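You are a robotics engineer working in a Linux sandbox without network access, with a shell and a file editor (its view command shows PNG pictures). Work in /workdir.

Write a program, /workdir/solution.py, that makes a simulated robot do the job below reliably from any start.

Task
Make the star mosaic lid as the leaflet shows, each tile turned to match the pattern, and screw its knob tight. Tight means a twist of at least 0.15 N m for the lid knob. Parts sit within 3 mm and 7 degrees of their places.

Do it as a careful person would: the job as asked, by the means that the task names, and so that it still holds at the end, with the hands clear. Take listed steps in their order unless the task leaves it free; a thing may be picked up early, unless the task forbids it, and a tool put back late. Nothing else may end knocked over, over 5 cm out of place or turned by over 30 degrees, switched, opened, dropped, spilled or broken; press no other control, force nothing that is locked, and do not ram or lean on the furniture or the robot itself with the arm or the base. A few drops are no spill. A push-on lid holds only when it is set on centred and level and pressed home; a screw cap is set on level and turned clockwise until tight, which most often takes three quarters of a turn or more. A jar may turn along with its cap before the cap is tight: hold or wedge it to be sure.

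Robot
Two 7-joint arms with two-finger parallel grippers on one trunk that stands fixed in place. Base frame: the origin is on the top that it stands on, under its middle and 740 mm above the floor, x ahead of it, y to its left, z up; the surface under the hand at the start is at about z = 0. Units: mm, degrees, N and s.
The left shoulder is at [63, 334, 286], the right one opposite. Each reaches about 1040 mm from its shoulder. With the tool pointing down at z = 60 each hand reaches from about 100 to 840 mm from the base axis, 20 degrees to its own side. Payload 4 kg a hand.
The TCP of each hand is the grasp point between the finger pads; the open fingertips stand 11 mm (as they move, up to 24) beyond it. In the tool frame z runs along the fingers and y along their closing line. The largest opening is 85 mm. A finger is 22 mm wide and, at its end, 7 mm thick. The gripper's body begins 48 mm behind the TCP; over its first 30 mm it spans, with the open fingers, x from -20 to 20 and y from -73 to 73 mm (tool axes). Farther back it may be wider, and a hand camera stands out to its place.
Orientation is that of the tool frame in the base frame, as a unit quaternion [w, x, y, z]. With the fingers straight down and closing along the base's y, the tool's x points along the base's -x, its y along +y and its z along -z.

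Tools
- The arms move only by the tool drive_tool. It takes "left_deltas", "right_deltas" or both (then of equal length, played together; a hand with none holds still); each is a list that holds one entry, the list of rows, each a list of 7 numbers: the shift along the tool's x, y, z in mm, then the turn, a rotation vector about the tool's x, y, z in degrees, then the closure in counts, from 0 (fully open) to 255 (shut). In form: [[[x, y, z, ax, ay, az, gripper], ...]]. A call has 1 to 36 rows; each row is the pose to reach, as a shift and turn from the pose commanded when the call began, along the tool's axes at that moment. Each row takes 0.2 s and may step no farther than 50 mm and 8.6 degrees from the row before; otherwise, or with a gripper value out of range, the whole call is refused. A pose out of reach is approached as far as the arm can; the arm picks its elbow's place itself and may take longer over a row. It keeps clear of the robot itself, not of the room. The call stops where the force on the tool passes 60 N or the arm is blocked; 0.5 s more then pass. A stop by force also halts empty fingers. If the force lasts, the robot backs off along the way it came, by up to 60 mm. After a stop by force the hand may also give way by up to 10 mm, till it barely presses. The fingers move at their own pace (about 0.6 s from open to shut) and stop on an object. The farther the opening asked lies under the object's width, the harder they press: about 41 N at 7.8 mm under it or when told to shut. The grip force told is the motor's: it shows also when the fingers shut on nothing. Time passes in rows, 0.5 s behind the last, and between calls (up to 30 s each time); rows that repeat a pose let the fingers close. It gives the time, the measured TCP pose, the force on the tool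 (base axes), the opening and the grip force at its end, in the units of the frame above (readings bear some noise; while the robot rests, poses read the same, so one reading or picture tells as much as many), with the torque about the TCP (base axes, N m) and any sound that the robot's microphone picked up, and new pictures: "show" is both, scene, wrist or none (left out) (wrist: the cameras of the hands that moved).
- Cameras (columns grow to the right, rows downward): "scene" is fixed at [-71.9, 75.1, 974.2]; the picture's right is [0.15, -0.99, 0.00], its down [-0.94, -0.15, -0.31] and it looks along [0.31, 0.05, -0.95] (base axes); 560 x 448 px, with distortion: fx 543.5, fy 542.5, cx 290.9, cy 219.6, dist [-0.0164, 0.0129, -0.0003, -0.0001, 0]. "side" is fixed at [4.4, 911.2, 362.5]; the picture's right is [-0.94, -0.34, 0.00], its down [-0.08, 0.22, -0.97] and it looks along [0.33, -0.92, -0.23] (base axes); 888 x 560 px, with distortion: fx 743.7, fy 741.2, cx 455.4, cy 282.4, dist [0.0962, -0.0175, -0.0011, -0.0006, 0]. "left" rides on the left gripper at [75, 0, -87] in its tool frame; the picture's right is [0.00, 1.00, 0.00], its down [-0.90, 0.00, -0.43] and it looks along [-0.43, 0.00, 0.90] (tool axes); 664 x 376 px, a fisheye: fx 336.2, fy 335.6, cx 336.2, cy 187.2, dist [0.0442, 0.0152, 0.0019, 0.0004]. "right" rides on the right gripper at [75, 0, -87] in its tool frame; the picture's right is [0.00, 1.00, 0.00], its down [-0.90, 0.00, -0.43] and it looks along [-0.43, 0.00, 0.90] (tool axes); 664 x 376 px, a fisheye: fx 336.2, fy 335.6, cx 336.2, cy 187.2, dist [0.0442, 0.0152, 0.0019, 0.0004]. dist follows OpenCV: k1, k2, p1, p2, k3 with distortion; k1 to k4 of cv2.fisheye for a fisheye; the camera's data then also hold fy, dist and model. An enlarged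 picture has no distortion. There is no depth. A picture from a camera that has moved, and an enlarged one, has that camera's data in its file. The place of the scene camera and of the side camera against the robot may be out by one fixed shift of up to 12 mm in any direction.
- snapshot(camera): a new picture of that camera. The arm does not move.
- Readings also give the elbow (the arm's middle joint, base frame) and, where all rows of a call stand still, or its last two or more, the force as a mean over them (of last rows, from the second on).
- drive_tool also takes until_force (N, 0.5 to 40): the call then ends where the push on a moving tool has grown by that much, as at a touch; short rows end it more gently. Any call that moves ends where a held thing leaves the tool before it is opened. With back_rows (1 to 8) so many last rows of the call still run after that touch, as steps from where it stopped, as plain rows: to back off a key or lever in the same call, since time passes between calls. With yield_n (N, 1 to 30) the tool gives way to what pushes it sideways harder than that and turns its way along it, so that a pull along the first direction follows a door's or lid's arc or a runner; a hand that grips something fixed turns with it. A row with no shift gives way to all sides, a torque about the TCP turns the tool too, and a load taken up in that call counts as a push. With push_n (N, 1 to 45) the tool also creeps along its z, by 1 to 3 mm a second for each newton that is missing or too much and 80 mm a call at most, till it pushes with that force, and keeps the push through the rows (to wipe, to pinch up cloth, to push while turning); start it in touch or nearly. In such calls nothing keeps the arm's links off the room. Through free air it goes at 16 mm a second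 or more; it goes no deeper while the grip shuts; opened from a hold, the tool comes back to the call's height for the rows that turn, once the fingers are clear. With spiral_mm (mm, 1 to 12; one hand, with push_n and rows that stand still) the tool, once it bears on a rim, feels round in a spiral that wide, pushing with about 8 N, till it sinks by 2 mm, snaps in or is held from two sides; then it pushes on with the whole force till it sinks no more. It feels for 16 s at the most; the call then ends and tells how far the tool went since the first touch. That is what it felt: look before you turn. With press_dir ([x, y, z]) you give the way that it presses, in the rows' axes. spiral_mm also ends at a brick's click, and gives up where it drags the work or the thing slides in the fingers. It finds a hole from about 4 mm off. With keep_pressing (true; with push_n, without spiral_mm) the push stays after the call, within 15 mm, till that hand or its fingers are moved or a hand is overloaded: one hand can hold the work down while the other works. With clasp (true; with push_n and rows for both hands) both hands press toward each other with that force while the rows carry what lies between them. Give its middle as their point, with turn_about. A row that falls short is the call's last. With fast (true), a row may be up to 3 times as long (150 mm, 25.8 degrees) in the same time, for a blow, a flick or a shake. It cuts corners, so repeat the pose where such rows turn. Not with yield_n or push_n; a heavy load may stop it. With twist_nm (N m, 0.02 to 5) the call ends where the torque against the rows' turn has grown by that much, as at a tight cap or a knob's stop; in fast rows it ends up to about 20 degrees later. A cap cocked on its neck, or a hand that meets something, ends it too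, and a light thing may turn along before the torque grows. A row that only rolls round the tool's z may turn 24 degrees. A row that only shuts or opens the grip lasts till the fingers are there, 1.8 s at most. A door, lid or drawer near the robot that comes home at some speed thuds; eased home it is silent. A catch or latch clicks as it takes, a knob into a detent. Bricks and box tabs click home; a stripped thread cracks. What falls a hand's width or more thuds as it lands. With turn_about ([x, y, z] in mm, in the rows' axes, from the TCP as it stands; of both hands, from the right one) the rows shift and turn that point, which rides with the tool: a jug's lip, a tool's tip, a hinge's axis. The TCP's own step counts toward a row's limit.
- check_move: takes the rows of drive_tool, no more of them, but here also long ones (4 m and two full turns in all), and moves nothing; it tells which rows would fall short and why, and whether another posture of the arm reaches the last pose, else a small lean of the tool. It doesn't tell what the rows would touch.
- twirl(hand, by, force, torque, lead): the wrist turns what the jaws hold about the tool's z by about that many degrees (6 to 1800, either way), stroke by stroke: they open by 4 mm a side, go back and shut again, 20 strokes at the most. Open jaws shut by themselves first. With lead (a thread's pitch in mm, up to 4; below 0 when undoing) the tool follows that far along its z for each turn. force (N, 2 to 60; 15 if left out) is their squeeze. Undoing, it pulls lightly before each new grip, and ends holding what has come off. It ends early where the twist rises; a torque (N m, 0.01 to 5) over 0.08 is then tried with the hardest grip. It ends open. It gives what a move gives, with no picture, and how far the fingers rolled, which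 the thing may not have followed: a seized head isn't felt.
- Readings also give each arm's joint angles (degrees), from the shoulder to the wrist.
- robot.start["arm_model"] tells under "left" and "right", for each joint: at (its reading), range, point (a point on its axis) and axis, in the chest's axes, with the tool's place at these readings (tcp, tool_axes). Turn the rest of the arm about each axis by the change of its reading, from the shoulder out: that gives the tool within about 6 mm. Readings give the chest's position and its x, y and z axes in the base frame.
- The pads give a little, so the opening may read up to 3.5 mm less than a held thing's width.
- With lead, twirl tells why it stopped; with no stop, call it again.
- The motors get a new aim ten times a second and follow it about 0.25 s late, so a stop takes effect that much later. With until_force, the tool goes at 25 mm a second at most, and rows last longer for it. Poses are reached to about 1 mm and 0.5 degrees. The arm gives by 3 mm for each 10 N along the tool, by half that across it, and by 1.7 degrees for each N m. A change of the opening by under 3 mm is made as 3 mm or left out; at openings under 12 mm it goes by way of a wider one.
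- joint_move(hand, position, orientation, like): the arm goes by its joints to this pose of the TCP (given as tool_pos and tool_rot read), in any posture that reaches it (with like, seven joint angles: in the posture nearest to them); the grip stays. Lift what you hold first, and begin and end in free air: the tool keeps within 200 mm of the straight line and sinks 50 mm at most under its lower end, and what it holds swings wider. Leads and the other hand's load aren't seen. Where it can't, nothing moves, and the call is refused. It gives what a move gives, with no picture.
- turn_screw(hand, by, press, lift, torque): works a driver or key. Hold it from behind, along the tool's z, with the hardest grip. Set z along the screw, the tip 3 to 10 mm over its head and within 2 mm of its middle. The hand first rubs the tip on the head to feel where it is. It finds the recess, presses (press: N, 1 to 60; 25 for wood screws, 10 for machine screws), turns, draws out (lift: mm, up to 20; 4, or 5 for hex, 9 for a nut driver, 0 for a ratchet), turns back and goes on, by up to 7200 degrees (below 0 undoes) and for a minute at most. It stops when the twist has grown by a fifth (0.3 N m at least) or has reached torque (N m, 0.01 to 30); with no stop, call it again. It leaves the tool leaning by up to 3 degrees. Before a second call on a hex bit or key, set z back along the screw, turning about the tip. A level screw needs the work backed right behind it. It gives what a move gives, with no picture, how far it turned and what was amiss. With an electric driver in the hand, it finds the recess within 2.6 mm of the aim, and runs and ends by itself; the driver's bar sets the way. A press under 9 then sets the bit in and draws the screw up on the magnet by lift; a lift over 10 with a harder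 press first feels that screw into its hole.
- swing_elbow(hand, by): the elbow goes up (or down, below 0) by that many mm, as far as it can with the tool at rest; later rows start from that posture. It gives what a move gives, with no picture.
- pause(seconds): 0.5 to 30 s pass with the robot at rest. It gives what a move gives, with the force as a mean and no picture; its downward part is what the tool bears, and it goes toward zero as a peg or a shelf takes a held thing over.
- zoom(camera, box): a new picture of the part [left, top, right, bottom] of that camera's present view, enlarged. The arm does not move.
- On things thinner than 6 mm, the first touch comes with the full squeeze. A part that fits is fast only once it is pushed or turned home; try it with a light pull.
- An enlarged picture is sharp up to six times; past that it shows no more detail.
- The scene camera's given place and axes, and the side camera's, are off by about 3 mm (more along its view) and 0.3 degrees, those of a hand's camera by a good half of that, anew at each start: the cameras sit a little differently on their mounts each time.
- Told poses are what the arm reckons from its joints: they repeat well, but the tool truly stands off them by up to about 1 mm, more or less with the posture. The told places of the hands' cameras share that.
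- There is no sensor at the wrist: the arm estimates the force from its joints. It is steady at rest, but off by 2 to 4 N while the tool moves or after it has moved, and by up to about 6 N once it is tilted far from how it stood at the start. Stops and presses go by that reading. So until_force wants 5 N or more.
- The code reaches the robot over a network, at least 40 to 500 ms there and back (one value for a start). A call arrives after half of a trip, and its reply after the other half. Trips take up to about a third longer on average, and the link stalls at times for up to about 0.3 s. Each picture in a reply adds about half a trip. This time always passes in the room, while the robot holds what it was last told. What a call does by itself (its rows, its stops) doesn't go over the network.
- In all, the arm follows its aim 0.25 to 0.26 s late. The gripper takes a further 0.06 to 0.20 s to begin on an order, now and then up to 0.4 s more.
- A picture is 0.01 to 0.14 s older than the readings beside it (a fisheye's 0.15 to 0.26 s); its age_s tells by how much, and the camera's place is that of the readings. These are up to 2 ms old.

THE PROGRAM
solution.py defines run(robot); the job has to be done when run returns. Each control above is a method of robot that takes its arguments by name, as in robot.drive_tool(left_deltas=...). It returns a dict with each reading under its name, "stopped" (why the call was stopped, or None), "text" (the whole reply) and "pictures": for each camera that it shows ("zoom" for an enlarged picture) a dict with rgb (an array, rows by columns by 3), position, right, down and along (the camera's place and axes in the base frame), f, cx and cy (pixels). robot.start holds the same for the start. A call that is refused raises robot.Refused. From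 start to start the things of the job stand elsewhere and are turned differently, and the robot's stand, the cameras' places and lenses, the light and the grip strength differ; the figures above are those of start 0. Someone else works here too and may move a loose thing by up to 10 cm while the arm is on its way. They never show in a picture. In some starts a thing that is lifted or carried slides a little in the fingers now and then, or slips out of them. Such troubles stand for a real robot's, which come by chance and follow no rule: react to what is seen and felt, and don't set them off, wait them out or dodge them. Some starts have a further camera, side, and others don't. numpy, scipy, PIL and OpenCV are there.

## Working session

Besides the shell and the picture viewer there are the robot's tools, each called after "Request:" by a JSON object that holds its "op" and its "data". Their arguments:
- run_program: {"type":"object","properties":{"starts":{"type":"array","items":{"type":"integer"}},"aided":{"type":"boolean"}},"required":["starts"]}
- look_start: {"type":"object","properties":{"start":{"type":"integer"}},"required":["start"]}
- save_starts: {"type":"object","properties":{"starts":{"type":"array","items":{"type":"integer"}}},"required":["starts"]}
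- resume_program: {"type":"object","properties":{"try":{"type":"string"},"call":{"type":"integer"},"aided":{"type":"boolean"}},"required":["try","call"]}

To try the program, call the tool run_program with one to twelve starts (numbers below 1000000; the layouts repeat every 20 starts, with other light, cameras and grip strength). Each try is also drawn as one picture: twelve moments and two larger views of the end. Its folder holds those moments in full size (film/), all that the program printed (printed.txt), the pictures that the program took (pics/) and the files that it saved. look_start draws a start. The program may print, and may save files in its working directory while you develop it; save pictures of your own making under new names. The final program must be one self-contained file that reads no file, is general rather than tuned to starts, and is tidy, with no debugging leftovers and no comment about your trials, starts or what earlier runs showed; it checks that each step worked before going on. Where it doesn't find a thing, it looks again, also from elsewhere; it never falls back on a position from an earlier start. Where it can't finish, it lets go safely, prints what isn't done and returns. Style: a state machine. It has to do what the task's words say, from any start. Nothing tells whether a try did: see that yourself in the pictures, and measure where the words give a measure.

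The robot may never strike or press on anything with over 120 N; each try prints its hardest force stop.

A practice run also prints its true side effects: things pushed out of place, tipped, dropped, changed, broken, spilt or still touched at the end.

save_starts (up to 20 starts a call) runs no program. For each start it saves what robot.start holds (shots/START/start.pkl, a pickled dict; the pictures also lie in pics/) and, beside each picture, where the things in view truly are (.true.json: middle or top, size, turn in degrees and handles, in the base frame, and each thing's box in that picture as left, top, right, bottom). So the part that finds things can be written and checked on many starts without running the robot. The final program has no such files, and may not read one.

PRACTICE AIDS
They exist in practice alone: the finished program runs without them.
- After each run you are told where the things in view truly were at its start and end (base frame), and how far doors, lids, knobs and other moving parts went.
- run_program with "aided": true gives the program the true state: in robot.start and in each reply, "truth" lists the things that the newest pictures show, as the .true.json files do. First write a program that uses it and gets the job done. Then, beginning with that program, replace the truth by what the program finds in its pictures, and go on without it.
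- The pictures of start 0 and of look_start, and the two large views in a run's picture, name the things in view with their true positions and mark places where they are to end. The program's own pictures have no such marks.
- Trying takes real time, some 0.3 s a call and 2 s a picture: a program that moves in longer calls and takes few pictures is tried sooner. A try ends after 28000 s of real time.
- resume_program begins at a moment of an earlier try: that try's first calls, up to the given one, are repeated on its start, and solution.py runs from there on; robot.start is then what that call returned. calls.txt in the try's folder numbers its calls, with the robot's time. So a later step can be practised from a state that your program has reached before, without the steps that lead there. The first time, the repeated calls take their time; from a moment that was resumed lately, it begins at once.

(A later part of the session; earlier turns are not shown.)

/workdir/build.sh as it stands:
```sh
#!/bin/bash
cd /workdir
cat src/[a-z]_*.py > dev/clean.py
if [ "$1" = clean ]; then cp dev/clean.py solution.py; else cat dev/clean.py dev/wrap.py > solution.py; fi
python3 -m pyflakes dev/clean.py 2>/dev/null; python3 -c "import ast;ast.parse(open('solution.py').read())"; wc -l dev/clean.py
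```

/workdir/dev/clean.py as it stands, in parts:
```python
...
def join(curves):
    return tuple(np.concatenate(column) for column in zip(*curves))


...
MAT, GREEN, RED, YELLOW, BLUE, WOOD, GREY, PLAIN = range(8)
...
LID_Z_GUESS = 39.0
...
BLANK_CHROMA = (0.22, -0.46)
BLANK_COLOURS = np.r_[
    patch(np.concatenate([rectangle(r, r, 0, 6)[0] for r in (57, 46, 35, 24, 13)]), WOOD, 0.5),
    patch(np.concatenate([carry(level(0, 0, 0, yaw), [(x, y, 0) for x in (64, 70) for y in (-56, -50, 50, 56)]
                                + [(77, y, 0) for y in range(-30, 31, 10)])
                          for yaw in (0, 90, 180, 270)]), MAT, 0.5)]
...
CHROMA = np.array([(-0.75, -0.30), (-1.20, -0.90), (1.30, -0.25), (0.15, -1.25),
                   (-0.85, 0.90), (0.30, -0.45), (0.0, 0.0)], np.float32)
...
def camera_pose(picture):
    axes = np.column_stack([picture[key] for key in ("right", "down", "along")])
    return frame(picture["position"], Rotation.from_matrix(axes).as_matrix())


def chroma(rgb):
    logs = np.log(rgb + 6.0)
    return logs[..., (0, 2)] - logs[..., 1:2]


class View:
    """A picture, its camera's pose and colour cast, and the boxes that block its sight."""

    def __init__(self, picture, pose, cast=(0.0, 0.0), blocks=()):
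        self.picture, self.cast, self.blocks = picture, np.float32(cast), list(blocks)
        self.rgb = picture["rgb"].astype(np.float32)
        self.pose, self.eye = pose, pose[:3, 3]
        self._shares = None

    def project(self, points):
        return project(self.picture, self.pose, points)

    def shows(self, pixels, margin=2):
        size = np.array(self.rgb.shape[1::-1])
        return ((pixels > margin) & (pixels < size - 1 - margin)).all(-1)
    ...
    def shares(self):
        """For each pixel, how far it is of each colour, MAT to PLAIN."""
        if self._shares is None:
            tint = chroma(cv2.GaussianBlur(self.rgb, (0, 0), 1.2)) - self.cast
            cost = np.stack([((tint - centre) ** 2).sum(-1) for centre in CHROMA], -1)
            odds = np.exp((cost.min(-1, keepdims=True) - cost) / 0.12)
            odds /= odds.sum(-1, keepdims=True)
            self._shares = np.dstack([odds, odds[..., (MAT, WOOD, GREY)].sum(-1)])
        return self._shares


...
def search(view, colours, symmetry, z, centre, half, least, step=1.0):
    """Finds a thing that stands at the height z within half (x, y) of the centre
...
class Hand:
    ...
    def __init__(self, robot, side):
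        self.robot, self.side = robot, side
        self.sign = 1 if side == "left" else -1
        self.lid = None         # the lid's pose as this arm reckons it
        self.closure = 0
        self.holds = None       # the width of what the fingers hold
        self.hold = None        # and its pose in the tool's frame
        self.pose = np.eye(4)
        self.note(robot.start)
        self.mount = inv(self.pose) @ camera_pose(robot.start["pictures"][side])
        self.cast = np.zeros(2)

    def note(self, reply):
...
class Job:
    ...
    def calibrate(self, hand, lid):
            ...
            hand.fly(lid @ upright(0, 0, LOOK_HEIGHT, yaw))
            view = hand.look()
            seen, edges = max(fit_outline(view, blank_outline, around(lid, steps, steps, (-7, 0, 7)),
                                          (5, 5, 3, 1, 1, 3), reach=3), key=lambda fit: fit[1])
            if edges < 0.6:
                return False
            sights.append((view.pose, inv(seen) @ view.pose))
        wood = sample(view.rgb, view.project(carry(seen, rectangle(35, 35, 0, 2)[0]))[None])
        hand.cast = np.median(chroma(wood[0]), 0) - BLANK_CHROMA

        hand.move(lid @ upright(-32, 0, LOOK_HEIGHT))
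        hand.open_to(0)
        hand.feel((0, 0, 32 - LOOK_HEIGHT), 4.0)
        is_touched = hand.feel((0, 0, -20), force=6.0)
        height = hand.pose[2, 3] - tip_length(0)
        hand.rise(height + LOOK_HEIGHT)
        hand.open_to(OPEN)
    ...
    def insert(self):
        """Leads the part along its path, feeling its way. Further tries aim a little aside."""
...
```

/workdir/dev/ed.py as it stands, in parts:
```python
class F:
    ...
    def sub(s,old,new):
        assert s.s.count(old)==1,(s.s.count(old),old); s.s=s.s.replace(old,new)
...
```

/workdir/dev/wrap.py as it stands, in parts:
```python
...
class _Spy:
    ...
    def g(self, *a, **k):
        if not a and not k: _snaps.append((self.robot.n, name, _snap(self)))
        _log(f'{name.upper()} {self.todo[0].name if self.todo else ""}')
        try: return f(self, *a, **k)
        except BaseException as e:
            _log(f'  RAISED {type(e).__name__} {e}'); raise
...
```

View /workdir/runs/044_start517/pics/010_right.png

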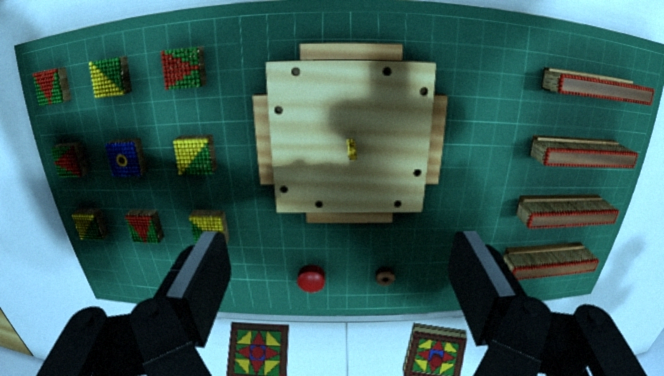

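```bash
cd /workdir && PYTHONPATH=dev python3 - <<'E'
from ed import F
with F('src/c_vision.py') as f:
    f.sub('''class View:
    """A picture, its camera's pose and colour cast, and the boxes that block its sight."""

    def __init__(self, picture, pose, cast=(0.0, 0.0), blocks=()):
        self.picture, self.cast, self.blocks = picture, np.float32(cast), list(blocks)
        self.rgb = picture["rgb"].astype(np.float32)
''', '''def guess_cast(rgb):
    """The colour cast that best explains the mat and the white top round it."""
    tints = chroma(cv2.resize(rgb, (80, 60), interpolation=cv2.INTER_AREA)).reshape(-1, 2)
    casts = np.array(list(product(np.linspace(-0.6, 0.6, 25), repeat=2)))
    support = [np.exp(-((tints - CHROMA[colour] - casts[:, None]) ** 2).sum(-1) / 0.02).sum(1)
               for colour in (MAT, GREY)]
    return casts[np.prod(support, 0).argmax()]


class View:
    """A picture rid of its colour cast, its camera's pose, and the boxes that block its sight."""

    def __init__(self, picture, pose, cast=None, blocks=()):
        rgb = picture["rgb"].astype(np.float32)
        self.cast = guess_cast(rgb) if cast is None else cast
        self.rgb = rgb / np.exp(np.insert(self.cast, 1, 0), dtype=np.float32)
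        self.picture, self.blocks = picture, list(blocks)
''')
    f.sub("(0, 0), 1.2)) - self.cast\n", "(0, 0), 1.2))\n")
with F('src/d_hand.py') as f:
    f.sub("        self.cast = np.zeros(2)\n", "        self.cast = None        # the camera's colour cast, once it is measured\n")
with F('src/e_job.py') as f:
    f.sub("hand.cast = np.median(chroma(wood[0]), 0) - BLANK_CHROMA", "hand.cast = view.cast + np.median(chroma(wood[0]), 0) - BLANK_CHROMA")
E
./build.sh clean >/dev/null; cp dev/src_v7/../clean.py /tmp/new_clean.py; cat dev/src_v7/[a-z]_*.py > dev/old7.py; md5sum dev/old7.py
cat > dev/cast4.py <<'E'
import sys, json, pickle, glob, time, os
sys.path.insert(0, 'dev')
from clean import *
import old7
np.set_printoptions(precision=2, suppress=True, linewidth=200)
def load(path):
    p = json.load(open(path + '.json')); p['rgb'] = cv2.imread(path + '.png')[:, :, ::-1]; return p
rng = np.random.default_rng(0)
for run in sorted(glob.glob('runs/044_start*')):
    names = sorted(os.path.basename(x)[:-4] for x in glob.glob(run + '/pics/0[01]*.png') if not os.path.basename(x).startswith('000'))
    sc = [n for n in names if 'scene' in n][0]; ri = [n for n in names if 'right' in n][0]
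    out = run[-3:]
    for n, args in ((sc, ((400, 0), (280, 350), 0.3, 2.5)), (ri, (None, (120, 150), 0.3, 1.5))):
        p = load(f'{run}/pics/{n}'); pose = camera_pose(p)
        c = args[0] or (pose[0, 3] + 75, pose[1, 3])
        o = old7.search(old7.View(p, pose), BLANK_COLOURS, 90, LID_Z_GUESS, c, *args[1:])
        t = time.time(); v = View(p, pose); t = time.time() - t
        f = search(v, BLANK_COLOURS, 90, LID_Z_GUESS, c, *args[1:])
        out += f' | {n[4:]} old {o[0][0] if o else 0:.2f} new {f[0][0]:.2f} cast {v.cast}'
        worst, err = 1, 0
        for k in range(4):
            cast = rng.uniform(-0.5, 0.5, 2) - v.cast
            q = dict(p); q['rgb'] = np.clip(p['rgb'] * np.exp(np.insert(cast, 1, 0)), 0, 255).astype(np.uint8)
            w = View(q, pose); g = search(w, BLANK_COLOURS, 90, LID_Z_GUESS, c, *args[1:])
            worst = min(worst, g[0][0] if g and norm(g[0][1][:2, 3] - f[0][1][:2, 3]) < 6 else 0); err = max(err, abs(w.cast - v.cast - cast).max())
        out += f' tinted worst {worst:.2f} err {err:.2f}'
    print(out, f'{t:.2f}s', flush=True)
E
python3 dev/cast4.py; cp dev/old7.py solution.py
```

```text
5d619806ff227811d7bd90e3b9611c38  dev/old7.py
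511 | scene old 0.73 new 0.72 cast [ 0.1  -0.05] tinted worst 0.66 err 0.06 | right old 0.91 new 0.87 cast [ 0.1 -0.1] tinted worst 0.81 err 0.09 0.04s
512 | scene old 0.83 new 0.79 cast [ 0.   -0.05] tinted worst 0.77 err 0.07 | right old 0.92 new 0.88 cast [ 0.1  -0.15] tinted worst 0.79 err 0.08 0.05s
513 | scene old 0.72 new 0.66 cast [ 0.15 -0.1 ] tinted worst 0.00 err 0.09 | right old 0.89 new 0.85 cast [ 0.1  -0.05] tinted worst 0.80 err 0.09 0.05s
514 | scene old 0.78 new 0.76 cast [ 0.05 -0.05] tinted worst 0.74 err 0.08 | right old 0.91 new 0.88 cast [ 0.05 -0.05] tinted worst 0.83 err 0.06 0.04s
515 | scene old 0.71 new 0.71 cast [0.05 0.  ] tinted worst 0.61 err 0.09 | right old 0.87 new 0.87 cast [0. 0.] tinted worst 0.78 err 0.10 0.04s
516 | scene old 0.74 new 0.73 cast [0.05 0.  ] tinted worst 0.67 err 0.08 | right old 0.89 new 0.84 cast [ 0.05 -0.05] tinted worst 0.73 err 0.08 0.04s
517 | scene old 0.78 new 0.78 cast [0. 0.] tinted worst 0.70 err 0.07 | right old 0.48 new 0.90 cast [-0.35  0.2 ] tinted worst 0.87 err 0.08 0.04s
518 | scene old 0.69 new 0.74 cast [0.   0.05] tinted worst 0.64 err 0.04 | right old 0.90 new 0.85 cast [ 0.15 -0.05] tinted worst 0.81 err 0.09 0.04s
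519 | scene old 0.74 new 0.77 cast [0.05 0.05] tinted worst 0.76 err 0.06 | right old 0.83 new 0.87 cast [0.   0.05] tinted worst 0.86 err 0.16 0.05s
520 | scene old 0.81 new 0.73 cast [ 0.05 -0.1 ] tinted worst 0.68 err 0.06 | right old 0.90 new 0.87 cast [ 0.05 -0.1 ] tinted worst 0.81 err 0.07 0.08s
521 | scene old 0.77 new 0.80 cast [0.05 0.05] tinted worst 0.75 err 0.08 | right old 0.91 new 0.90 cast [0.05 0.  ] tinted worst 0.85 err 0.09 0.05s
522 | scene old 0.79 new 0.76 cast [ 0.05 -0.05] tinted worst 0.73 err 0.06 | right old 0.91 new 0.87 cast [ 0.05 -0.05] tinted worst 0.80 err 0.11 0.04s
```

```bash
cd /workdir && cat > dev/cast5.py <<'E'
import sys, json, pickle, glob
sys.path.insert(0, 'dev')
from clean import *
np.set_printoptions(precision=2, suppress=True, linewidth=200)
S = sorted(int(x.split('/')[1]) for x in glob.glob('shots/*'))
M = []
for s in S:
    st = pickle.load(open(f'shots/{s}/start.pkl', 'rb'))
    for cam in ('left', 'right'):
        p = st['pictures'][cam]; v = View(p, camera_pose(p))
        raw = p['rgb'].astype(np.float32); g = raw[..., 1]
        mat = cv2.erode(np.uint8(v.shares()[..., MAT] > 0.8), np.ones((5, 5))) > 0
        hp = g - cv2.GaussianBlur(g, (0, 0), 2)
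        flat = (cv2.GaussianBlur(abs(cv2.Sobel(cv2.GaussianBlur(g, (0, 0), 2), -1, 1, 0)) + abs(cv2.Sobel(cv2.GaussianBlur(g, (0, 0), 2), -1, 0, 1)), (0, 0), 3) < 6) & (g > 60) & (g < 235)
        noise = np.median(abs(hp[flat])) * 1.48
        gr = lambda im: np.percentile(np.hypot(cv2.Sobel(im, -1, 1, 0), cv2.Sobel(im, -1, 0, 1)), 99.8)
        sharp = gr(g) / gr(cv2.GaussianBlur(g, (0, 0), 2))
        M.append((s, cam, np.median(g[mat]) if mat.sum() > 2000 else np.nan, (raw.min(-1) > 250).mean(), noise, sharp, norm(v.cast - (0.05, -0.03))))
for k, name in enumerate(('mat light', 'burnt', 'noise', 'sharp', 'cast'), 2):
    r = sorted((m for m in M if np.isfinite(m[k])), key=lambda m: m[k])
    f = lambda q: ' '.join(f'{m[0]}{m[1][0]}:{m[k]:.2f}' for m in q)
    print(name, 'median', round(float(r[len(r) // 2][k]), 2), '\n   low ', f(r[:6]), '\n   high', f(r[-6:]))
E
./build.sh; python3 dev/cast5.py
```

```text
1640 dev/clean.py
mat light median 76.0 
   low  1058l:46.00 1098r:46.00 1042r:50.00 1086r:52.00 1098l:52.00 1056l:53.00 
   high 1031l:101.00 1077r:102.00 517r:103.00 1068l:103.00 10l:104.00 19r:106.00
burnt median 0.0 
   low  0l:0.00 0r:0.00 1l:0.00 1r:0.00 2l:0.00 2r:0.00 
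   high 1075r:0.02 1002r:0.02 1036l:0.02 19r:0.03 1025r:0.04 1028l:0.08
noise median 1.14 
   low  1062r:0.68 1064r:0.69 1088r:0.69 1093l:0.69 1013l:0.69 3l:0.69 
   high 9l:2.33 1043r:2.37 8r:2.37 1052l:2.42 1049l:2.42 1058l:2.42
sharp median 2.23 
   low  1099r:1.67 1092r:1.70 1036r:1.71 1061l:1.71 1012l:1.75 14l:1.77 
   high 1082l:2.74 1068r:2.74 1010r:2.76 1023r:2.76 1035l:2.81 6r:2.86
cast median 0.05 
   low  0r:0.02 1l:0.02 1r:0.02 3l:0.02 4r:0.02 14r:0.02 
   high 1096l:0.13 1076l:0.14 1053r:0.17 1069l:0.17 1051l:0.17 517r:0.42
```

Request:
{"op": "run_program", "data": {"starts": [517,1058,1098,1028,1025,1099,1092,1051,1053,1049,1042,1096]}}

```text
start 517: the program ran to its end; ended at 1127 s after 573 calls; force stops 0; side effects: none; picture: runs/050_start517/film.png
truly, at the start (base frame, mm): frame bar middle [217.0, 230.0, 44.0], turned -90.0 degrees; frame bar middle [275.0, 230.0, 44.0], turned -90.0 degrees; frame bar middle [333.0, 230.0, 44.0], turned -90.0 degrees; frame bar middle [391.0, 230.0, 44.0], turned -90.0 degrees; centre tile middle [282.0, -168.0, 34.0], turned -90.0 degrees; point tile middle [212.0, -100.0, 34.0], turned 0.0 degrees; point tile middle [212.0, -236.0, 34.0], turned -90.0 degrees; point tile middle [282.0, -236.0, 34.0], turned -180.0 degrees; point tile middle [352.0, -168.0, 34.0], turned -90.0 degrees; corner tile middle [212.0, -168.0, 34.0], turned 90.0 degrees; corner tile middle [282.0, -100.0, 34.0], turned 0.0 degrees; corner tile middle [352.0, -100.0, 34.0], turned -90.0 degrees; corner tile middle [352.0, -236.0, 34.0], turned 0.0 degrees; wooden collar middle [407.0, 60.0, 32.0], turned -90.0 degrees; lid knob middle [407.0, -10.0, 36.0], turned -90.0 degrees; lid blank middle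 [272.0, 25.0, 50.0], turned -90.0 degrees
truly, at the end (base frame, mm): frame bar middle [220.0, 17.0, 47.0], turned -89.0 degrees; frame bar middle [280.0, -27.0, 47.0], turned 1.0 degrees; frame bar middle [325.0, 33.0, 47.0], turned -89.0 degrees; frame bar middle [265.0, 78.0, 47.0], turned 0.0 degrees; centre tile middle [272.0, 26.0, 46.0], turned -90.0 degrees; point tile middle [242.0, 25.0, 46.0], turned 91.0 degrees; point tile middle [302.0, 25.0, 46.0], turned -90.0 degrees; point tile middle [272.0, 56.0, 46.0], turned 0.0 degrees; point tile middle [272.0, -5.0, 46.0], turned -179.0 degrees; corner tile middle [242.0, -6.0, 46.0], turned -179.0 degrees; corner tile middle [302.0, 55.0, 46.0], turned 1.0 degrees; corner tile middle [302.0, -5.0, 46.0], turned -89.0 degrees; corner tile middle [242.0, 55.0, 46.0], turned 90.0 degrees; wooden collar middle [272.0, 25.0, 58.0], turned -91.0 degrees; lid knob middle [272.0, 25.0, 72.0], turned -104.0 degrees; white tray middle [177.0, -785.0, 15.0], turned -90.0 degrees
calls 573 real 1602 {}

start 1058: the program ran to its end; ended at 1168 s after 577 calls; force stops 0; side effects: none; picture: runs/050_start1058/film.png
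truly, at the start (base frame, mm): frame bar middle [267.0, 180.0, 44.0], turned -90.0 degrees; frame bar middle [325.0, 180.0, 44.0], turned -90.0 degrees; frame bar middle [383.0, 180.0, 44.0], turned -90.0 degrees; frame bar middle [441.0, 180.0, 44.0], turned -90.0 degrees; centre tile middle [332.0, -218.0, 34.0], turned -90.0 degrees; point tile middle [262.0, -150.0, 34.0], turned 0.0 degrees; point tile middle [262.0, -286.0, 34.0], turned -90.0 degrees; point tile middle [332.0, -286.0, 34.0], turned -180.0 degrees; point tile middle [402.0, -218.0, 34.0], turned -90.0 degrees; corner tile middle [262.0, -218.0, 34.0], turned 90.0 degrees; corner tile middle [332.0, -150.0, 34.0], turned 0.0 degrees; corner tile middle [402.0, -150.0, 34.0], turned -90.0 degrees; corner tile middle [402.0, -286.0, 34.0], turned 0.0 degrees; wooden collar middle [457.0, 10.0, 32.0], turned -90.0 degrees; lid knob middle [457.0, -60.0, 36.0], turned -90.0 degrees; mosaic lid leaflet middle [640.0, -62.0, 133.0], turned -91.0 degrees
truly, at the end (base frame, mm): frame bar middle [270.0, -33.0, 47.0], turned -89.0 degrees; frame bar middle [315.0, 28.0, 47.0], turned 0.0 degrees; frame bar middle [330.0, -78.0, 47.0], turned 1.0 degrees; frame bar middle [375.0, -17.0, 47.0], turned -89.0 degrees; centre tile middle [323.0, -25.0, 46.0], turned -90.0 degrees; point tile middle [323.0, -56.0, 46.0], turned -179.0 degrees; point tile middle [293.0, -25.0, 46.0], turned 90.0 degrees; point tile middle [353.0, -25.0, 46.0], turned -89.0 degrees; point tile middle [323.0, 6.0, 46.0], turned 1.0 degrees; corner tile middle [293.0, 5.0, 46.0], turned 91.0 degrees; corner tile middle [353.0, 6.0, 46.0], turned 1.0 degrees; corner tile middle [353.0, -55.0, 46.0], turned -89.0 degrees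; corner tile middle [293.0, -56.0, 46.0], turned -179.0 degrees; wooden collar middle [322.0, -26.0, 58.0], turned -91.0 degrees; lid knob middle [322.0, -25.0, 72.0], turned -104.0 degrees
calls 577 real 1572 {}

start 1098: the program ran to its end; ended at 1032 s after 505 calls; force stops 0; side effects: none; picture: runs/050_start1098/film.png
truly, at the start (base frame, mm): frame bar middle [267.0, 180.0, 44.0], turned -90.0 degrees; frame bar middle [325.0, 180.0, 44.0], turned -90.0 degrees; frame bar middle [383.0, 180.0, 44.0], turned -90.0 degrees; frame bar middle [441.0, 180.0, 44.0], turned -90.0 degrees; centre tile middle [332.0, -218.0, 34.0], turned -90.0 degrees; point tile middle [262.0, -150.0, 34.0], turned 0.0 degrees; point tile middle [262.0, -286.0, 34.0], turned -90.0 degrees; point tile middle [332.0, -286.0, 34.0], turned -180.0 degrees; point tile middle [402.0, -218.0, 34.0], turned -90.0 degrees; corner tile middle [262.0, -218.0, 34.0], turned 90.0 degrees; corner tile middle [332.0, -150.0, 34.0], turned 0.0 degrees; corner tile middle [402.0, -150.0, 34.0], turned -90.0 degrees; corner tile middle [402.0, -286.0, 34.0], turned 0.0 degrees; wooden collar middle [457.0, 10.0, 32.0], turned -90.0 degrees; lid knob middle [457.0, -60.0, 36.0], turned -90.0 degrees; lid blank middle [322.0, -25.0, 50.0], turned -90.0 degrees
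truly, at the end (base frame, mm): frame bar middle [270.0, -32.0, 47.0], turned -89.0 degrees; frame bar middle [330.0, -78.0, 47.0], turned 1.0 degrees; frame bar middle [315.0, 28.0, 47.0], turned -179.0 degrees; frame bar middle [375.0, -17.0, 47.0], turned -89.0 degrees; centre tile middle [323.0, -25.0, 46.0], turned -90.0 degrees; point tile middle [292.0, -25.0, 46.0], turned 90.0 degrees; point tile middle [323.0, -56.0, 46.0], turned -179.0 degrees; point tile middle [353.0, -25.0, 46.0], turned -89.0 degrees; point tile middle [323.0, 6.0, 46.0], turned 0.0 degrees; corner tile middle [293.0, -55.0, 46.0], turned -179.0 degrees; corner tile middle [353.0, 5.0, 46.0], turned 0.0 degrees; corner tile middle [353.0, -55.0, 46.0], turned -89.0 degrees; corner tile middle [293.0, 6.0, 46.0], turned 91.0 degrees; wooden collar middle [322.0, -25.0, 58.0], turned -92.0 degrees; lid knob middle [322.0, -25.0, 72.0], turned -103.0 degrees
calls 505 real 1466 {}

start 1028: the program ran to its end; ended at 1280 s after 584 calls; force stops 0; side effects: none; picture: runs/050_start1028/film.png
truly, at the start (base frame, mm): frame bar middle [217.0, 230.0, 44.0], turned -90.0 degrees; frame bar middle [275.0, 230.0, 44.0], turned -90.0 degrees; frame bar middle [333.0, 230.0, 44.0], turned -90.0 degrees; frame bar middle [391.0, 230.0, 44.0], turned -90.0 degrees; centre tile middle [282.0, -168.0, 34.0], turned -90.0 degrees; point tile middle [212.0, -100.0, 34.0], turned 0.0 degrees; point tile middle [212.0, -236.0, 34.0], turned -90.0 degrees; point tile middle [282.0, -236.0, 34.0], turned -180.0 degrees; point tile middle [352.0, -168.0, 34.0], turned -90.0 degrees; corner tile middle [212.0, -168.0, 34.0], turned 90.0 degrees; corner tile middle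 [282.0, -100.0, 34.0], turned 0.0 degrees; corner tile middle [352.0, -100.0, 34.0], turned -90.0 degrees; corner tile middle [352.0, -236.0, 34.0], turned 0.0 degrees; wooden collar middle [407.0, 60.0, 32.0], turned -90.0 degrees; lid knob middle [407.0, -10.0, 36.0], turned -90.0 degrees; mosaic lid leaflet middle [591.0, 14.0, 133.0], turned -92.0 degrees
truly, at the end (base frame, mm): frame bar middle [219.0, 18.0, 47.0], turned -89.0 degrees; frame bar middle [325.0, 33.0, 47.0], turned -89.0 degrees; frame bar middle [280.0, -27.0, 47.0], turned 0.0 degrees; frame bar middle [264.0, 78.0, 47.0], turned 1.0 degrees; centre tile middle [273.0, 25.0, 46.0], turned -90.0 degrees; point tile middle [242.0, 25.0, 46.0], turned 90.0 degrees; point tile middle [272.0, 56.0, 46.0], turned 1.0 degrees; point tile middle [272.0, -5.0, 46.0], turned -180.0 degrees; point tile middle [303.0, 26.0, 46.0], turned -90.0 degrees; corner tile middle [242.0, 55.0, 46.0], turned 91.0 degrees; corner tile middle [302.0, 56.0, 46.0], turned 1.0 degrees; corner tile middle [303.0, -5.0, 46.0], turned -90.0 degrees; corner tile middle [242.0, -5.0, 46.0], turned -180.0 degrees; wooden collar middle [272.0, 25.0, 58.0], turned -91.0 degrees; lid knob middle [272.0, 25.0, 72.0], turned -105.0 degrees; white tray middle [177.0, -785.0, 15.0], turned -90.0 degrees
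calls 584 real 1647 {}

start 1025: the program ran to its end; ended at 1091 s after 528 calls; force stops 0; side effects: none; picture: runs/050_start1025/film.png
truly, at the start (base frame, mm): frame bar middle [267.0, 230.0, 44.0], turned -90.0 degrees; frame bar middle [325.0, 230.0, 44.0], turned -90.0 degrees; frame bar middle [383.0, 230.0, 44.0], turned -90.0 degrees; frame bar middle [441.0, 230.0, 44.0], turned -90.0 degrees; centre tile middle [332.0, -168.0, 34.0], turned -90.0 degrees; point tile middle [262.0, -100.0, 34.0], turned 0.0 degrees; point tile middle [262.0, -236.0, 34.0], turned -90.0 degrees; point tile middle [332.0, -236.0, 34.0], turned -180.0 degrees; point tile middle [402.0, -168.0, 34.0], turned -90.0 degrees; corner tile middle [262.0, -168.0, 34.0], turned 90.0 degrees; corner tile middle [332.0, -100.0, 34.0], turned 0.0 degrees; corner tile middle [402.0, -100.0, 34.0], turned -90.0 degrees; corner tile middle [402.0, -236.0, 34.0], turned 0.0 degrees; wooden collar middle [457.0, 60.0, 32.0], turned -90.0 degrees; lid knob middle [457.0, -10.0, 36.0], turned -90.0 degrees; mosaic lid leaflet middle [646.0, 27.0, 133.0], turned -90.0 degrees
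truly, at the end (base frame, mm): frame bar middle [270.0, 17.0, 47.0], turned -89.0 degrees; frame bar middle [315.0, 78.0, 47.0], turned 1.0 degrees; frame bar middle [330.0, -27.0, 47.0], turned 1.0 degrees; frame bar middle [375.0, 33.0, 47.0], turned -89.0 degrees; centre tile middle [322.0, 25.0, 46.0], turned -90.0 degrees; point tile middle [323.0, -5.0, 46.0], turned -179.0 degrees; point tile middle [292.0, 25.0, 46.0], turned 91.0 degrees; point tile middle [322.0, 56.0, 46.0], turned 1.0 degrees; point tile middle [353.0, 25.0, 46.0], turned -89.0 degrees; corner tile middle [292.0, 55.0, 46.0], turned 91.0 degrees; corner tile middle [353.0, 55.0, 46.0], turned 1.0 degrees; corner tile middle [353.0, -5.0, 46.0], turned -89.0 degrees; corner tile middle [293.0, -5.0, 46.0], turned -179.0 degrees; wooden collar middle [322.0, 26.0, 58.0], turned -90.0 degrees; lid knob middle [322.0, 25.0, 72.0], turned -105.0 degrees; white tray middle [227.0, -785.0, 15.0], turned -90.0 degrees
calls 528 real 1440 {}

start 1099: the program ran to its end; ended at 1154 s after 519 calls; force stops 0; side effects: none; picture: runs/050_start1099/film.png
truly, at the start (base frame, mm): frame bar middle [217.0, 230.0, 44.0], turned -90.0 degrees; frame bar middle [275.0, 230.0, 44.0], turned -90.0 degrees; frame bar middle [333.0, 230.0, 44.0], turned -90.0 degrees; frame bar middle [391.0, 230.0, 44.0], turned -90.0 degrees; centre tile middle [282.0, -168.0, 34.0], turned -90.0 degrees; point tile middle [212.0, -100.0, 34.0], turned 0.0 degrees; point tile middle [212.0, -236.0, 34.0], turned -90.0 degrees; point tile middle [282.0, -236.0, 34.0], turned -180.0 degrees; point tile middle [352.0, -168.0, 34.0], turned -90.0 degrees; corner tile middle [212.0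, -168.0, 34.0], turned 90.0 degrees; corner tile middle [282.0, -100.0, 34.0], turned 0.0 degrees; corner tile middle [352.0, -100.0, 34.0], turned -90.0 degrees; corner tile middle [352.0, -236.0, 34.0], turned 0.0 degrees; wooden collar middle [407.0, 60.0, 32.0], turned -90.0 degrees; lid knob middle [407.0, -10.0, 36.0], turned -90.0 degrees; mosaic lid leaflet middle [594.0, 39.0, 133.0], turned -92.0 degrees
truly, at the end (base frame, mm): frame bar middle [220.0, 17.0, 47.0], turned -89.0 degrees; frame bar middle [325.0, 33.0, 47.0], turned -89.0 degrees; frame bar middle [280.0, -27.0, 47.0], turned 1.0 degrees; frame bar middle [265.0, 78.0, 47.0], turned 1.0 degrees; centre tile middle [272.0, 25.0, 46.0], turned -90.0 degrees; point tile middle [242.0, 24.0, 46.0], turned 90.0 degrees; point tile middle [273.0, -5.0, 46.0], turned -179.0 degrees; point tile middle [303.0, 26.0, 46.0], turned -89.0 degrees; point tile middle [272.0, 55.0, 46.0], turned 0.0 degrees; corner tile middle [243.0, -6.0, 46.0], turned -179.0 degrees; corner tile middle [303.0, 56.0, 46.0], turned 1.0 degrees; corner tile middle [242.0, 54.0, 46.0], turned 90.0 degrees; corner tile middle [303.0, -4.0, 46.0], turned -89.0 degrees; wooden collar middle [272.0, 26.0, 58.0], turned -91.0 degrees; lid knob middle [272.0, 25.0, 72.0], turned -106.0 degrees; white tray middle [177.0, -785.0, 15.0], turned -90.0 degrees
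calls 519 real 1472 {}

start 1092: the program ran to its end; ended at 1137 s after 573 calls; force stops 0; side effects: none; picture: runs/050_start1092/film.png
truly, at the start (base frame, mm): frame bar middle [267.0, 280.0, 44.0], turned -90.0 degrees; frame bar middle [325.0, 280.0, 44.0], turned -90.0 degrees; frame bar middle [383.0, 280.0, 44.0], turned -90.0 degrees; frame bar middle [441.0, 280.0, 44.0], turned -90.0 degrees; centre tile middle [332.0, -118.0, 34.0], turned -90.0 degrees; point tile middle [262.0, -50.0, 34.0], turned 0.0 degrees; point tile middle [262.0, -186.0, 34.0], turned -90.0 degrees; point tile middle [332.0, -186.0, 34.0], turned 180.0 degrees; point tile middle [402.0, -118.0, 34.0], turned -90.0 degrees; corner tile middle [262.0, -118.0, 34.0], turned 90.0 degrees; corner tile middle [332.0, -50.0, 34.0], turned 0.0 degrees; corner tile middle [402.0, -50.0, 34.0], turned -90.0 degrees; corner tile middle [402.0, -186.0, 34.0], turned 0.0 degrees; wooden collar middle [457.0, 110.0, 32.0], turned -90.0 degrees; lid knob middle [457.0, 40.0, 36.0], turned -90.0 degrees; lid blank middle [322.0, 75.0, 50.0], turned -90.0 degrees
truly, at the end (base frame, mm): frame bar middle [270.0, 67.0, 47.0], turned -90.0 degrees; frame bar middle [315.0, 128.0, 47.0], turned 0.0 degrees; frame bar middle [330.0, 22.0, 47.0], turned -180.0 degrees; frame bar middle [375.0, 82.0, 47.0], turned -90.0 degrees; centre tile middle [323.0, 74.0, 46.0], turned -90.0 degrees; point tile middle [323.0, 44.0, 46.0], turned -180.0 degrees; point tile middle [293.0, 75.0, 46.0], turned 90.0 degrees; point tile middle [323.0, 105.0, 46.0], turned 0.0 degrees; point tile middle [353.0, 75.0, 46.0], turned -90.0 degrees; corner tile middle [293.0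, 105.0, 46.0], turned 90.0 degrees; corner tile middle [353.0, 105.0, 46.0], turned 0.0 degrees; corner tile middle [353.0, 44.0, 46.0], turned -90.0 degrees; corner tile middle [293.0, 44.0, 46.0], turned -180.0 degrees; wooden collar middle [323.0, 74.0, 58.0], turned -91.0 degrees; lid knob middle [322.0, 75.0, 72.0], turned -106.0 degrees; white tray middle [227.0, -735.0, 15.0], turned -90.0 degrees
calls 573 real 1633 {}

start 1051: the program ran to its end; ended at 1241 s after 608 calls; force stops 0; side effects: none; picture: runs/050_start1051/film.png
truly, at the start (base frame, mm): frame bar middle [217.0, 230.0, 44.0], turned -90.0 degrees; frame bar middle [275.0, 230.0, 44.0], turned -90.0 degrees; frame bar middle [333.0, 230.0, 44.0], turned -90.0 degrees; frame bar middle [391.0, 230.0, 44.0], turned -90.0 degrees; centre tile middle [282.0, -168.0, 34.0], turned -90.0 degrees; point tile middle [212.0, -100.0, 34.0], turned 0.0 degrees; point tile middle [212.0, -236.0, 34.0], turned -90.0 degrees; point tile middle [282.0, -236.0, 34.0], turned -180.0 degrees; point tile middle [352.0, -168.0, 34.0], turned -90.0 degrees; corner tile middle [212.0, -168.0, 34.0], turned 90.0 degrees; corner tile middle [282.0, -100.0, 34.0], turned 0.0 degrees; corner tile middle [352.0, -100.0, 34.0], turned -90.0 degrees; corner tile middle [352.0, -236.0, 34.0], turned 0.0 degrees; wooden collar middle [407.0, 60.0, 32.0], turned -90.0 degrees; lid knob middle [407.0, -10.0, 36.0], turned -90.0 degrees; lid blank middle [272.0, 25.0, 50.0], turned -90.0 degrees
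truly, at the end (base frame, mm): frame bar middle [220.0, 17.0, 47.0], turned -89.0 degrees; frame bar middle [280.0, -28.0, 47.0], turned 1.0 degrees; frame bar middle [265.0, 77.0, 47.0], turned 1.0 degrees; frame bar middle [325.0, 33.0, 47.0], turned -89.0 degrees; centre tile middle [273.0, 25.0, 46.0], turned -90.0 degrees; point tile middle [303.0, 25.0, 46.0], turned -89.0 degrees; point tile middle [273.0, -5.0, 46.0], turned -179.0 degrees; point tile middle [243.0, 25.0, 46.0], turned 90.0 degrees; point tile middle [273.0, 55.0, 46.0], turned 1.0 degrees; corner tile middle [243.0, -6.0, 46.0], turned -179.0 degrees; corner tile middle [303.0, 55.0, 46.0], turned 1.0 degrees; corner tile middle [303.0, -5.0, 46.0], turned -89.0 degrees; corner tile middle [243.0, 55.0, 46.0], turned 91.0 degrees; wooden collar middle [273.0, 25.0, 58.0], turned -91.0 degrees; lid knob middle [272.0, 25.0, 72.0], turned -100.0 degrees; white tray middle [177.0, -785.0, 15.0], turned -90.0 degrees
calls 608 real 1733 {}

start 1053: the program ran to its end; ended at 1634 s after 706 calls; force stops 0; side effects: none; picture: runs/050_start1053/film.png
truly, at the start (base frame, mm): frame bar middle [217.0, 230.0, 44.0], turned -90.0 degrees; frame bar middle [275.0, 230.0, 44.0], turned -90.0 degrees; frame bar middle [333.0, 230.0, 44.0], turned -90.0 degrees; frame bar middle [391.0, 230.0, 44.0], turned -90.0 degrees; centre tile middle [282.0, -168.0, 34.0], turned -90.0 degrees; point tile middle [212.0, -100.0, 34.0], turned 0.0 degrees; point tile middle [212.0, -236.0, 34.0], turned -90.0 degrees; point tile middle [282.0, -236.0, 34.0], turned -180.0 degrees; point tile middle [352.0, -168.0, 34.0], turned -90.0 degrees; corner tile middle [212.0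, -168.0, 34.0], turned 90.0 degrees; corner tile middle [282.0, -100.0, 34.0], turned 0.0 degrees; corner tile middle [352.0, -100.0, 34.0], turned -90.0 degrees; corner tile middle [352.0, -236.0, 34.0], turned 0.0 degrees; wooden collar middle [407.0, 60.0, 32.0], turned -90.0 degrees; lid knob middle [407.0, -10.0, 36.0], turned -90.0 degrees; mosaic lid leaflet middle [584.0, 93.0, 133.0], turned -91.0 degrees
truly, at the end (base frame, mm): frame bar middle [219.0, 18.0, 47.0], turned 90.0 degrees; frame bar middle [324.0, 32.0, 47.0], turned -90.0 degrees; frame bar middle [278.0, -28.0, 47.0], turned 0.0 degrees; frame bar middle [264.0, 78.0, 47.0], turned 0.0 degrees; centre tile middle [271.0, 25.0, 46.0], turned -90.0 degrees; point tile middle [271.0, -5.0, 46.0], turned -180.0 degrees; point tile middle [241.0, 25.0, 46.0], turned 90.0 degrees; point tile middle [271.0, 56.0, 46.0], turned 0.0 degrees; point tile middle [301.0, 26.0, 46.0], turned -90.0 degrees; corner tile middle [241.0, -5.0, 46.0], turned -180.0 degrees; corner tile middle [301.0, 56.0, 46.0], turned 0.0 degrees; corner tile middle [241.0, 56.0, 46.0], turned 90.0 degrees; corner tile middle [301.0, -5.0, 46.0], turned -90.0 degrees; wooden collar middle [271.0, 25.0, 58.0], turned -91.0 degrees; lid knob middle [271.0, 25.0, 72.0], turned -121.0 degrees; white tray middle [177.0, -785.0, 15.0], turned -90.0 degrees
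calls 706 real 1905 {}

start 1049: the program ran to its end; ended at 1211 s after 590 calls; force stops 0; side effects: none; picture: runs/050_start1049/film.png
truly, at the start (base frame, mm): frame bar middle [217.0, 180.0, 44.0], turned -90.0 degrees; frame bar middle [275.0, 180.0, 44.0], turned -90.0 degrees; frame bar middle [333.0, 180.0, 44.0], turned -90.0 degrees; frame bar middle [391.0, 180.0, 44.0], turned -90.0 degrees; centre tile middle [282.0, -218.0, 34.0], turned -90.0 degrees; point tile middle [212.0, -150.0, 34.0], turned 0.0 degrees; point tile middle [212.0, -286.0, 34.0], turned -90.0 degrees; point tile middle [282.0, -286.0, 34.0], turned 180.0 degrees; point tile middle [352.0, -218.0, 34.0], turned -90.0 degrees; corner tile middle [212.0, -218.0, 34.0], turned 90.0 degrees; corner tile middle [282.0, -150.0, 34.0], turned 0.0 degrees; corner tile middle [352.0, -150.0, 34.0], turned -90.0 degrees; corner tile middle [352.0, -286.0, 34.0], turned 0.0 degrees; wooden collar middle [407.0, 10.0, 32.0], turned -90.0 degrees; lid knob middle [407.0, -60.0, 36.0], turned -90.0 degrees; mosaic lid leaflet middle [584.0, -39.0, 133.0], turned -91.0 degrees
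truly, at the end (base frame, mm): frame bar middle [220.0, -32.0, 47.0], turned -90.0 degrees; frame bar middle [325.0, -18.0, 47.0], turned -90.0 degrees; frame bar middle [280.0, -78.0, 47.0], turned 0.0 degrees; frame bar middle [265.0, 27.0, 47.0], turned 0.0 degrees; centre tile middle [272.0, -25.0, 46.0], turned -90.0 degrees; point tile middle [242.0, -25.0, 46.0], turned 90.0 degrees; point tile middle [273.0, -55.0, 46.0], turned -180.0 degrees; point tile middle [303.0, -25.0, 46.0], turned -90.0 degrees; point tile middle [273.0, 5.0, 46.0], turned 0.0 degrees; corner tile middle [243.0, 5.0, 46.0], turned 90.0 degrees; corner tile middle [303.0, -55.0, 46.0], turned -90.0 degrees; corner tile middle [303.0, 5.0, 46.0], turned 0.0 degrees; corner tile middle [243.0, -55.0, 46.0], turned -180.0 degrees; wooden collar middle [273.0, -24.0, 58.0], turned -90.0 degrees; lid knob middle [272.0, -25.0, 72.0], turned -105.0 degrees
calls 590 real 1525 {}

start 1042: the program ran to its end; ended at 1149 s after 589 calls; force stops 0; side effects: none; picture: runs/050_start1042/film.png
truly, at the start (base frame, mm): frame bar middle [217.0, 180.0, 44.0], turned -90.0 degrees; frame bar middle [275.0, 180.0, 44.0], turned -90.0 degrees; frame bar middle [333.0, 180.0, 44.0], turned -90.0 degrees; frame bar middle [391.0, 180.0, 44.0], turned -90.0 degrees; centre tile middle [282.0, -218.0, 34.0], turned -90.0 degrees; point tile middle [212.0, -150.0, 34.0], turned 0.0 degrees; point tile middle [212.0, -286.0, 34.0], turned -90.0 degrees; point tile middle [282.0, -286.0, 34.0], turned -180.0 degrees; point tile middle [352.0, -218.0, 34.0], turned -90.0 degrees; corner tile middle [212.0, -218.0, 34.0], turned 90.0 degrees; corner tile middle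 [282.0, -150.0, 34.0], turned 0.0 degrees; corner tile middle [352.0, -150.0, 34.0], turned -90.0 degrees; corner tile middle [352.0, -286.0, 34.0], turned 0.0 degrees; wooden collar middle [407.0, 10.0, 32.0], turned -90.0 degrees; lid knob middle [407.0, -60.0, 36.0], turned -90.0 degrees; mosaic lid leaflet middle [594.0, -11.0, 133.0], turned -88.0 degrees
truly, at the end (base frame, mm): frame bar middle [219.0, -33.0, 47.0], turned -89.0 degrees; frame bar middle [280.0, -77.0, 47.0], turned -179.0 degrees; frame bar middle [265.0, 27.0, 47.0], turned 0.0 degrees; frame bar middle [325.0, -17.0, 47.0], turned -89.0 degrees; centre tile middle [272.0, -25.0, 46.0], turned -89.0 degrees; point tile middle [272.0, -55.0, 46.0], turned -179.0 degrees; point tile middle [242.0, -25.0, 46.0], turned 91.0 degrees; point tile middle [302.0, -25.0, 46.0], turned -89.0 degrees; point tile middle [271.0, 5.0, 46.0], turned 1.0 degrees; corner tile middle [241.0, 5.0, 46.0], turned 91.0 degrees; corner tile middle [242.0, -55.0, 46.0], turned -179.0 degrees; corner tile middle [301.0, 6.0, 46.0], turned 1.0 degrees; corner tile middle [303.0, -55.0, 46.0], turned -89.0 degrees; wooden collar middle [271.0, -25.0, 58.0], turned -90.0 degrees; lid knob middle [272.0, -25.0, 72.0], turned -104.0 degrees
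calls 589 real 1391 {}

start 1096: the program ran to its end; ended at 1041 s after 531 calls; force stops 0; side effects: none; picture: runs/050_start1096/film.png
truly, at the start (base frame, mm): frame bar middle [267.0, 180.0, 44.0], turned -90.0 degrees; frame bar middle [325.0, 180.0, 44.0], turned -90.0 degrees; frame bar middle [383.0, 180.0, 44.0], turned -90.0 degrees; frame bar middle [441.0, 180.0, 44.0], turned -90.0 degrees; centre tile middle [332.0, -218.0, 34.0], turned -90.0 degrees; point tile middle [262.0, -150.0, 34.0], turned 0.0 degrees; point tile middle [262.0, -286.0, 34.0], turned -90.0 degrees; point tile middle [332.0, -286.0, 34.0], turned -180.0 degrees; point tile middle [402.0, -218.0, 34.0], turned -90.0 degrees; corner tile middle [262.0, -218.0, 34.0], turned 90.0 degrees; corner tile middle [332.0, -150.0, 34.0], turned 0.0 degrees; corner tile middle [402.0, -150.0, 34.0], turned -90.0 degrees; corner tile middle [402.0, -286.0, 34.0], turned 0.0 degrees; wooden collar middle [457.0, 10.0, 32.0], turned -90.0 degrees; lid knob middle [457.0, -60.0, 36.0], turned -90.0 degrees; mosaic lid leaflet middle [630.0, -44.0, 133.0], turned -90.0 degrees
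truly, at the end (base frame, mm): frame bar middle [270.0, -32.0, 47.0], turned -90.0 degrees; frame bar middle [375.0, -18.0, 47.0], turned -90.0 degrees; frame bar middle [329.0, -77.0, 47.0], turned 0.0 degrees; frame bar middle [315.0, 28.0, 47.0], turned -180.0 degrees; centre tile middle [322.0, -25.0, 46.0], turned -91.0 degrees; point tile middle [323.0, -55.0, 46.0], turned 179.0 degrees; point tile middle [292.0, -24.0, 46.0], turned 89.0 degrees; point tile middle [323.0, 6.0, 46.0], turned 0.0 degrees; point tile middle [353.0, -24.0, 46.0], turned -90.0 degrees; corner tile middle [293.0, -55.0, 46.0], turned 179.0 degrees; corner tile middle [353.0, 6.0, 46.0], turned 0.0 degrees; corner tile middle [353.0, -54.0, 46.0], turned -90.0 degrees; corner tile middle [293.0, 6.0, 46.0], turned 90.0 degrees; wooden collar middle [322.0, -25.0, 58.0], turned -93.0 degrees; lid knob middle [322.0, -25.0, 72.0], turned -106.0 degrees
calls 531 real 1333 {}
```

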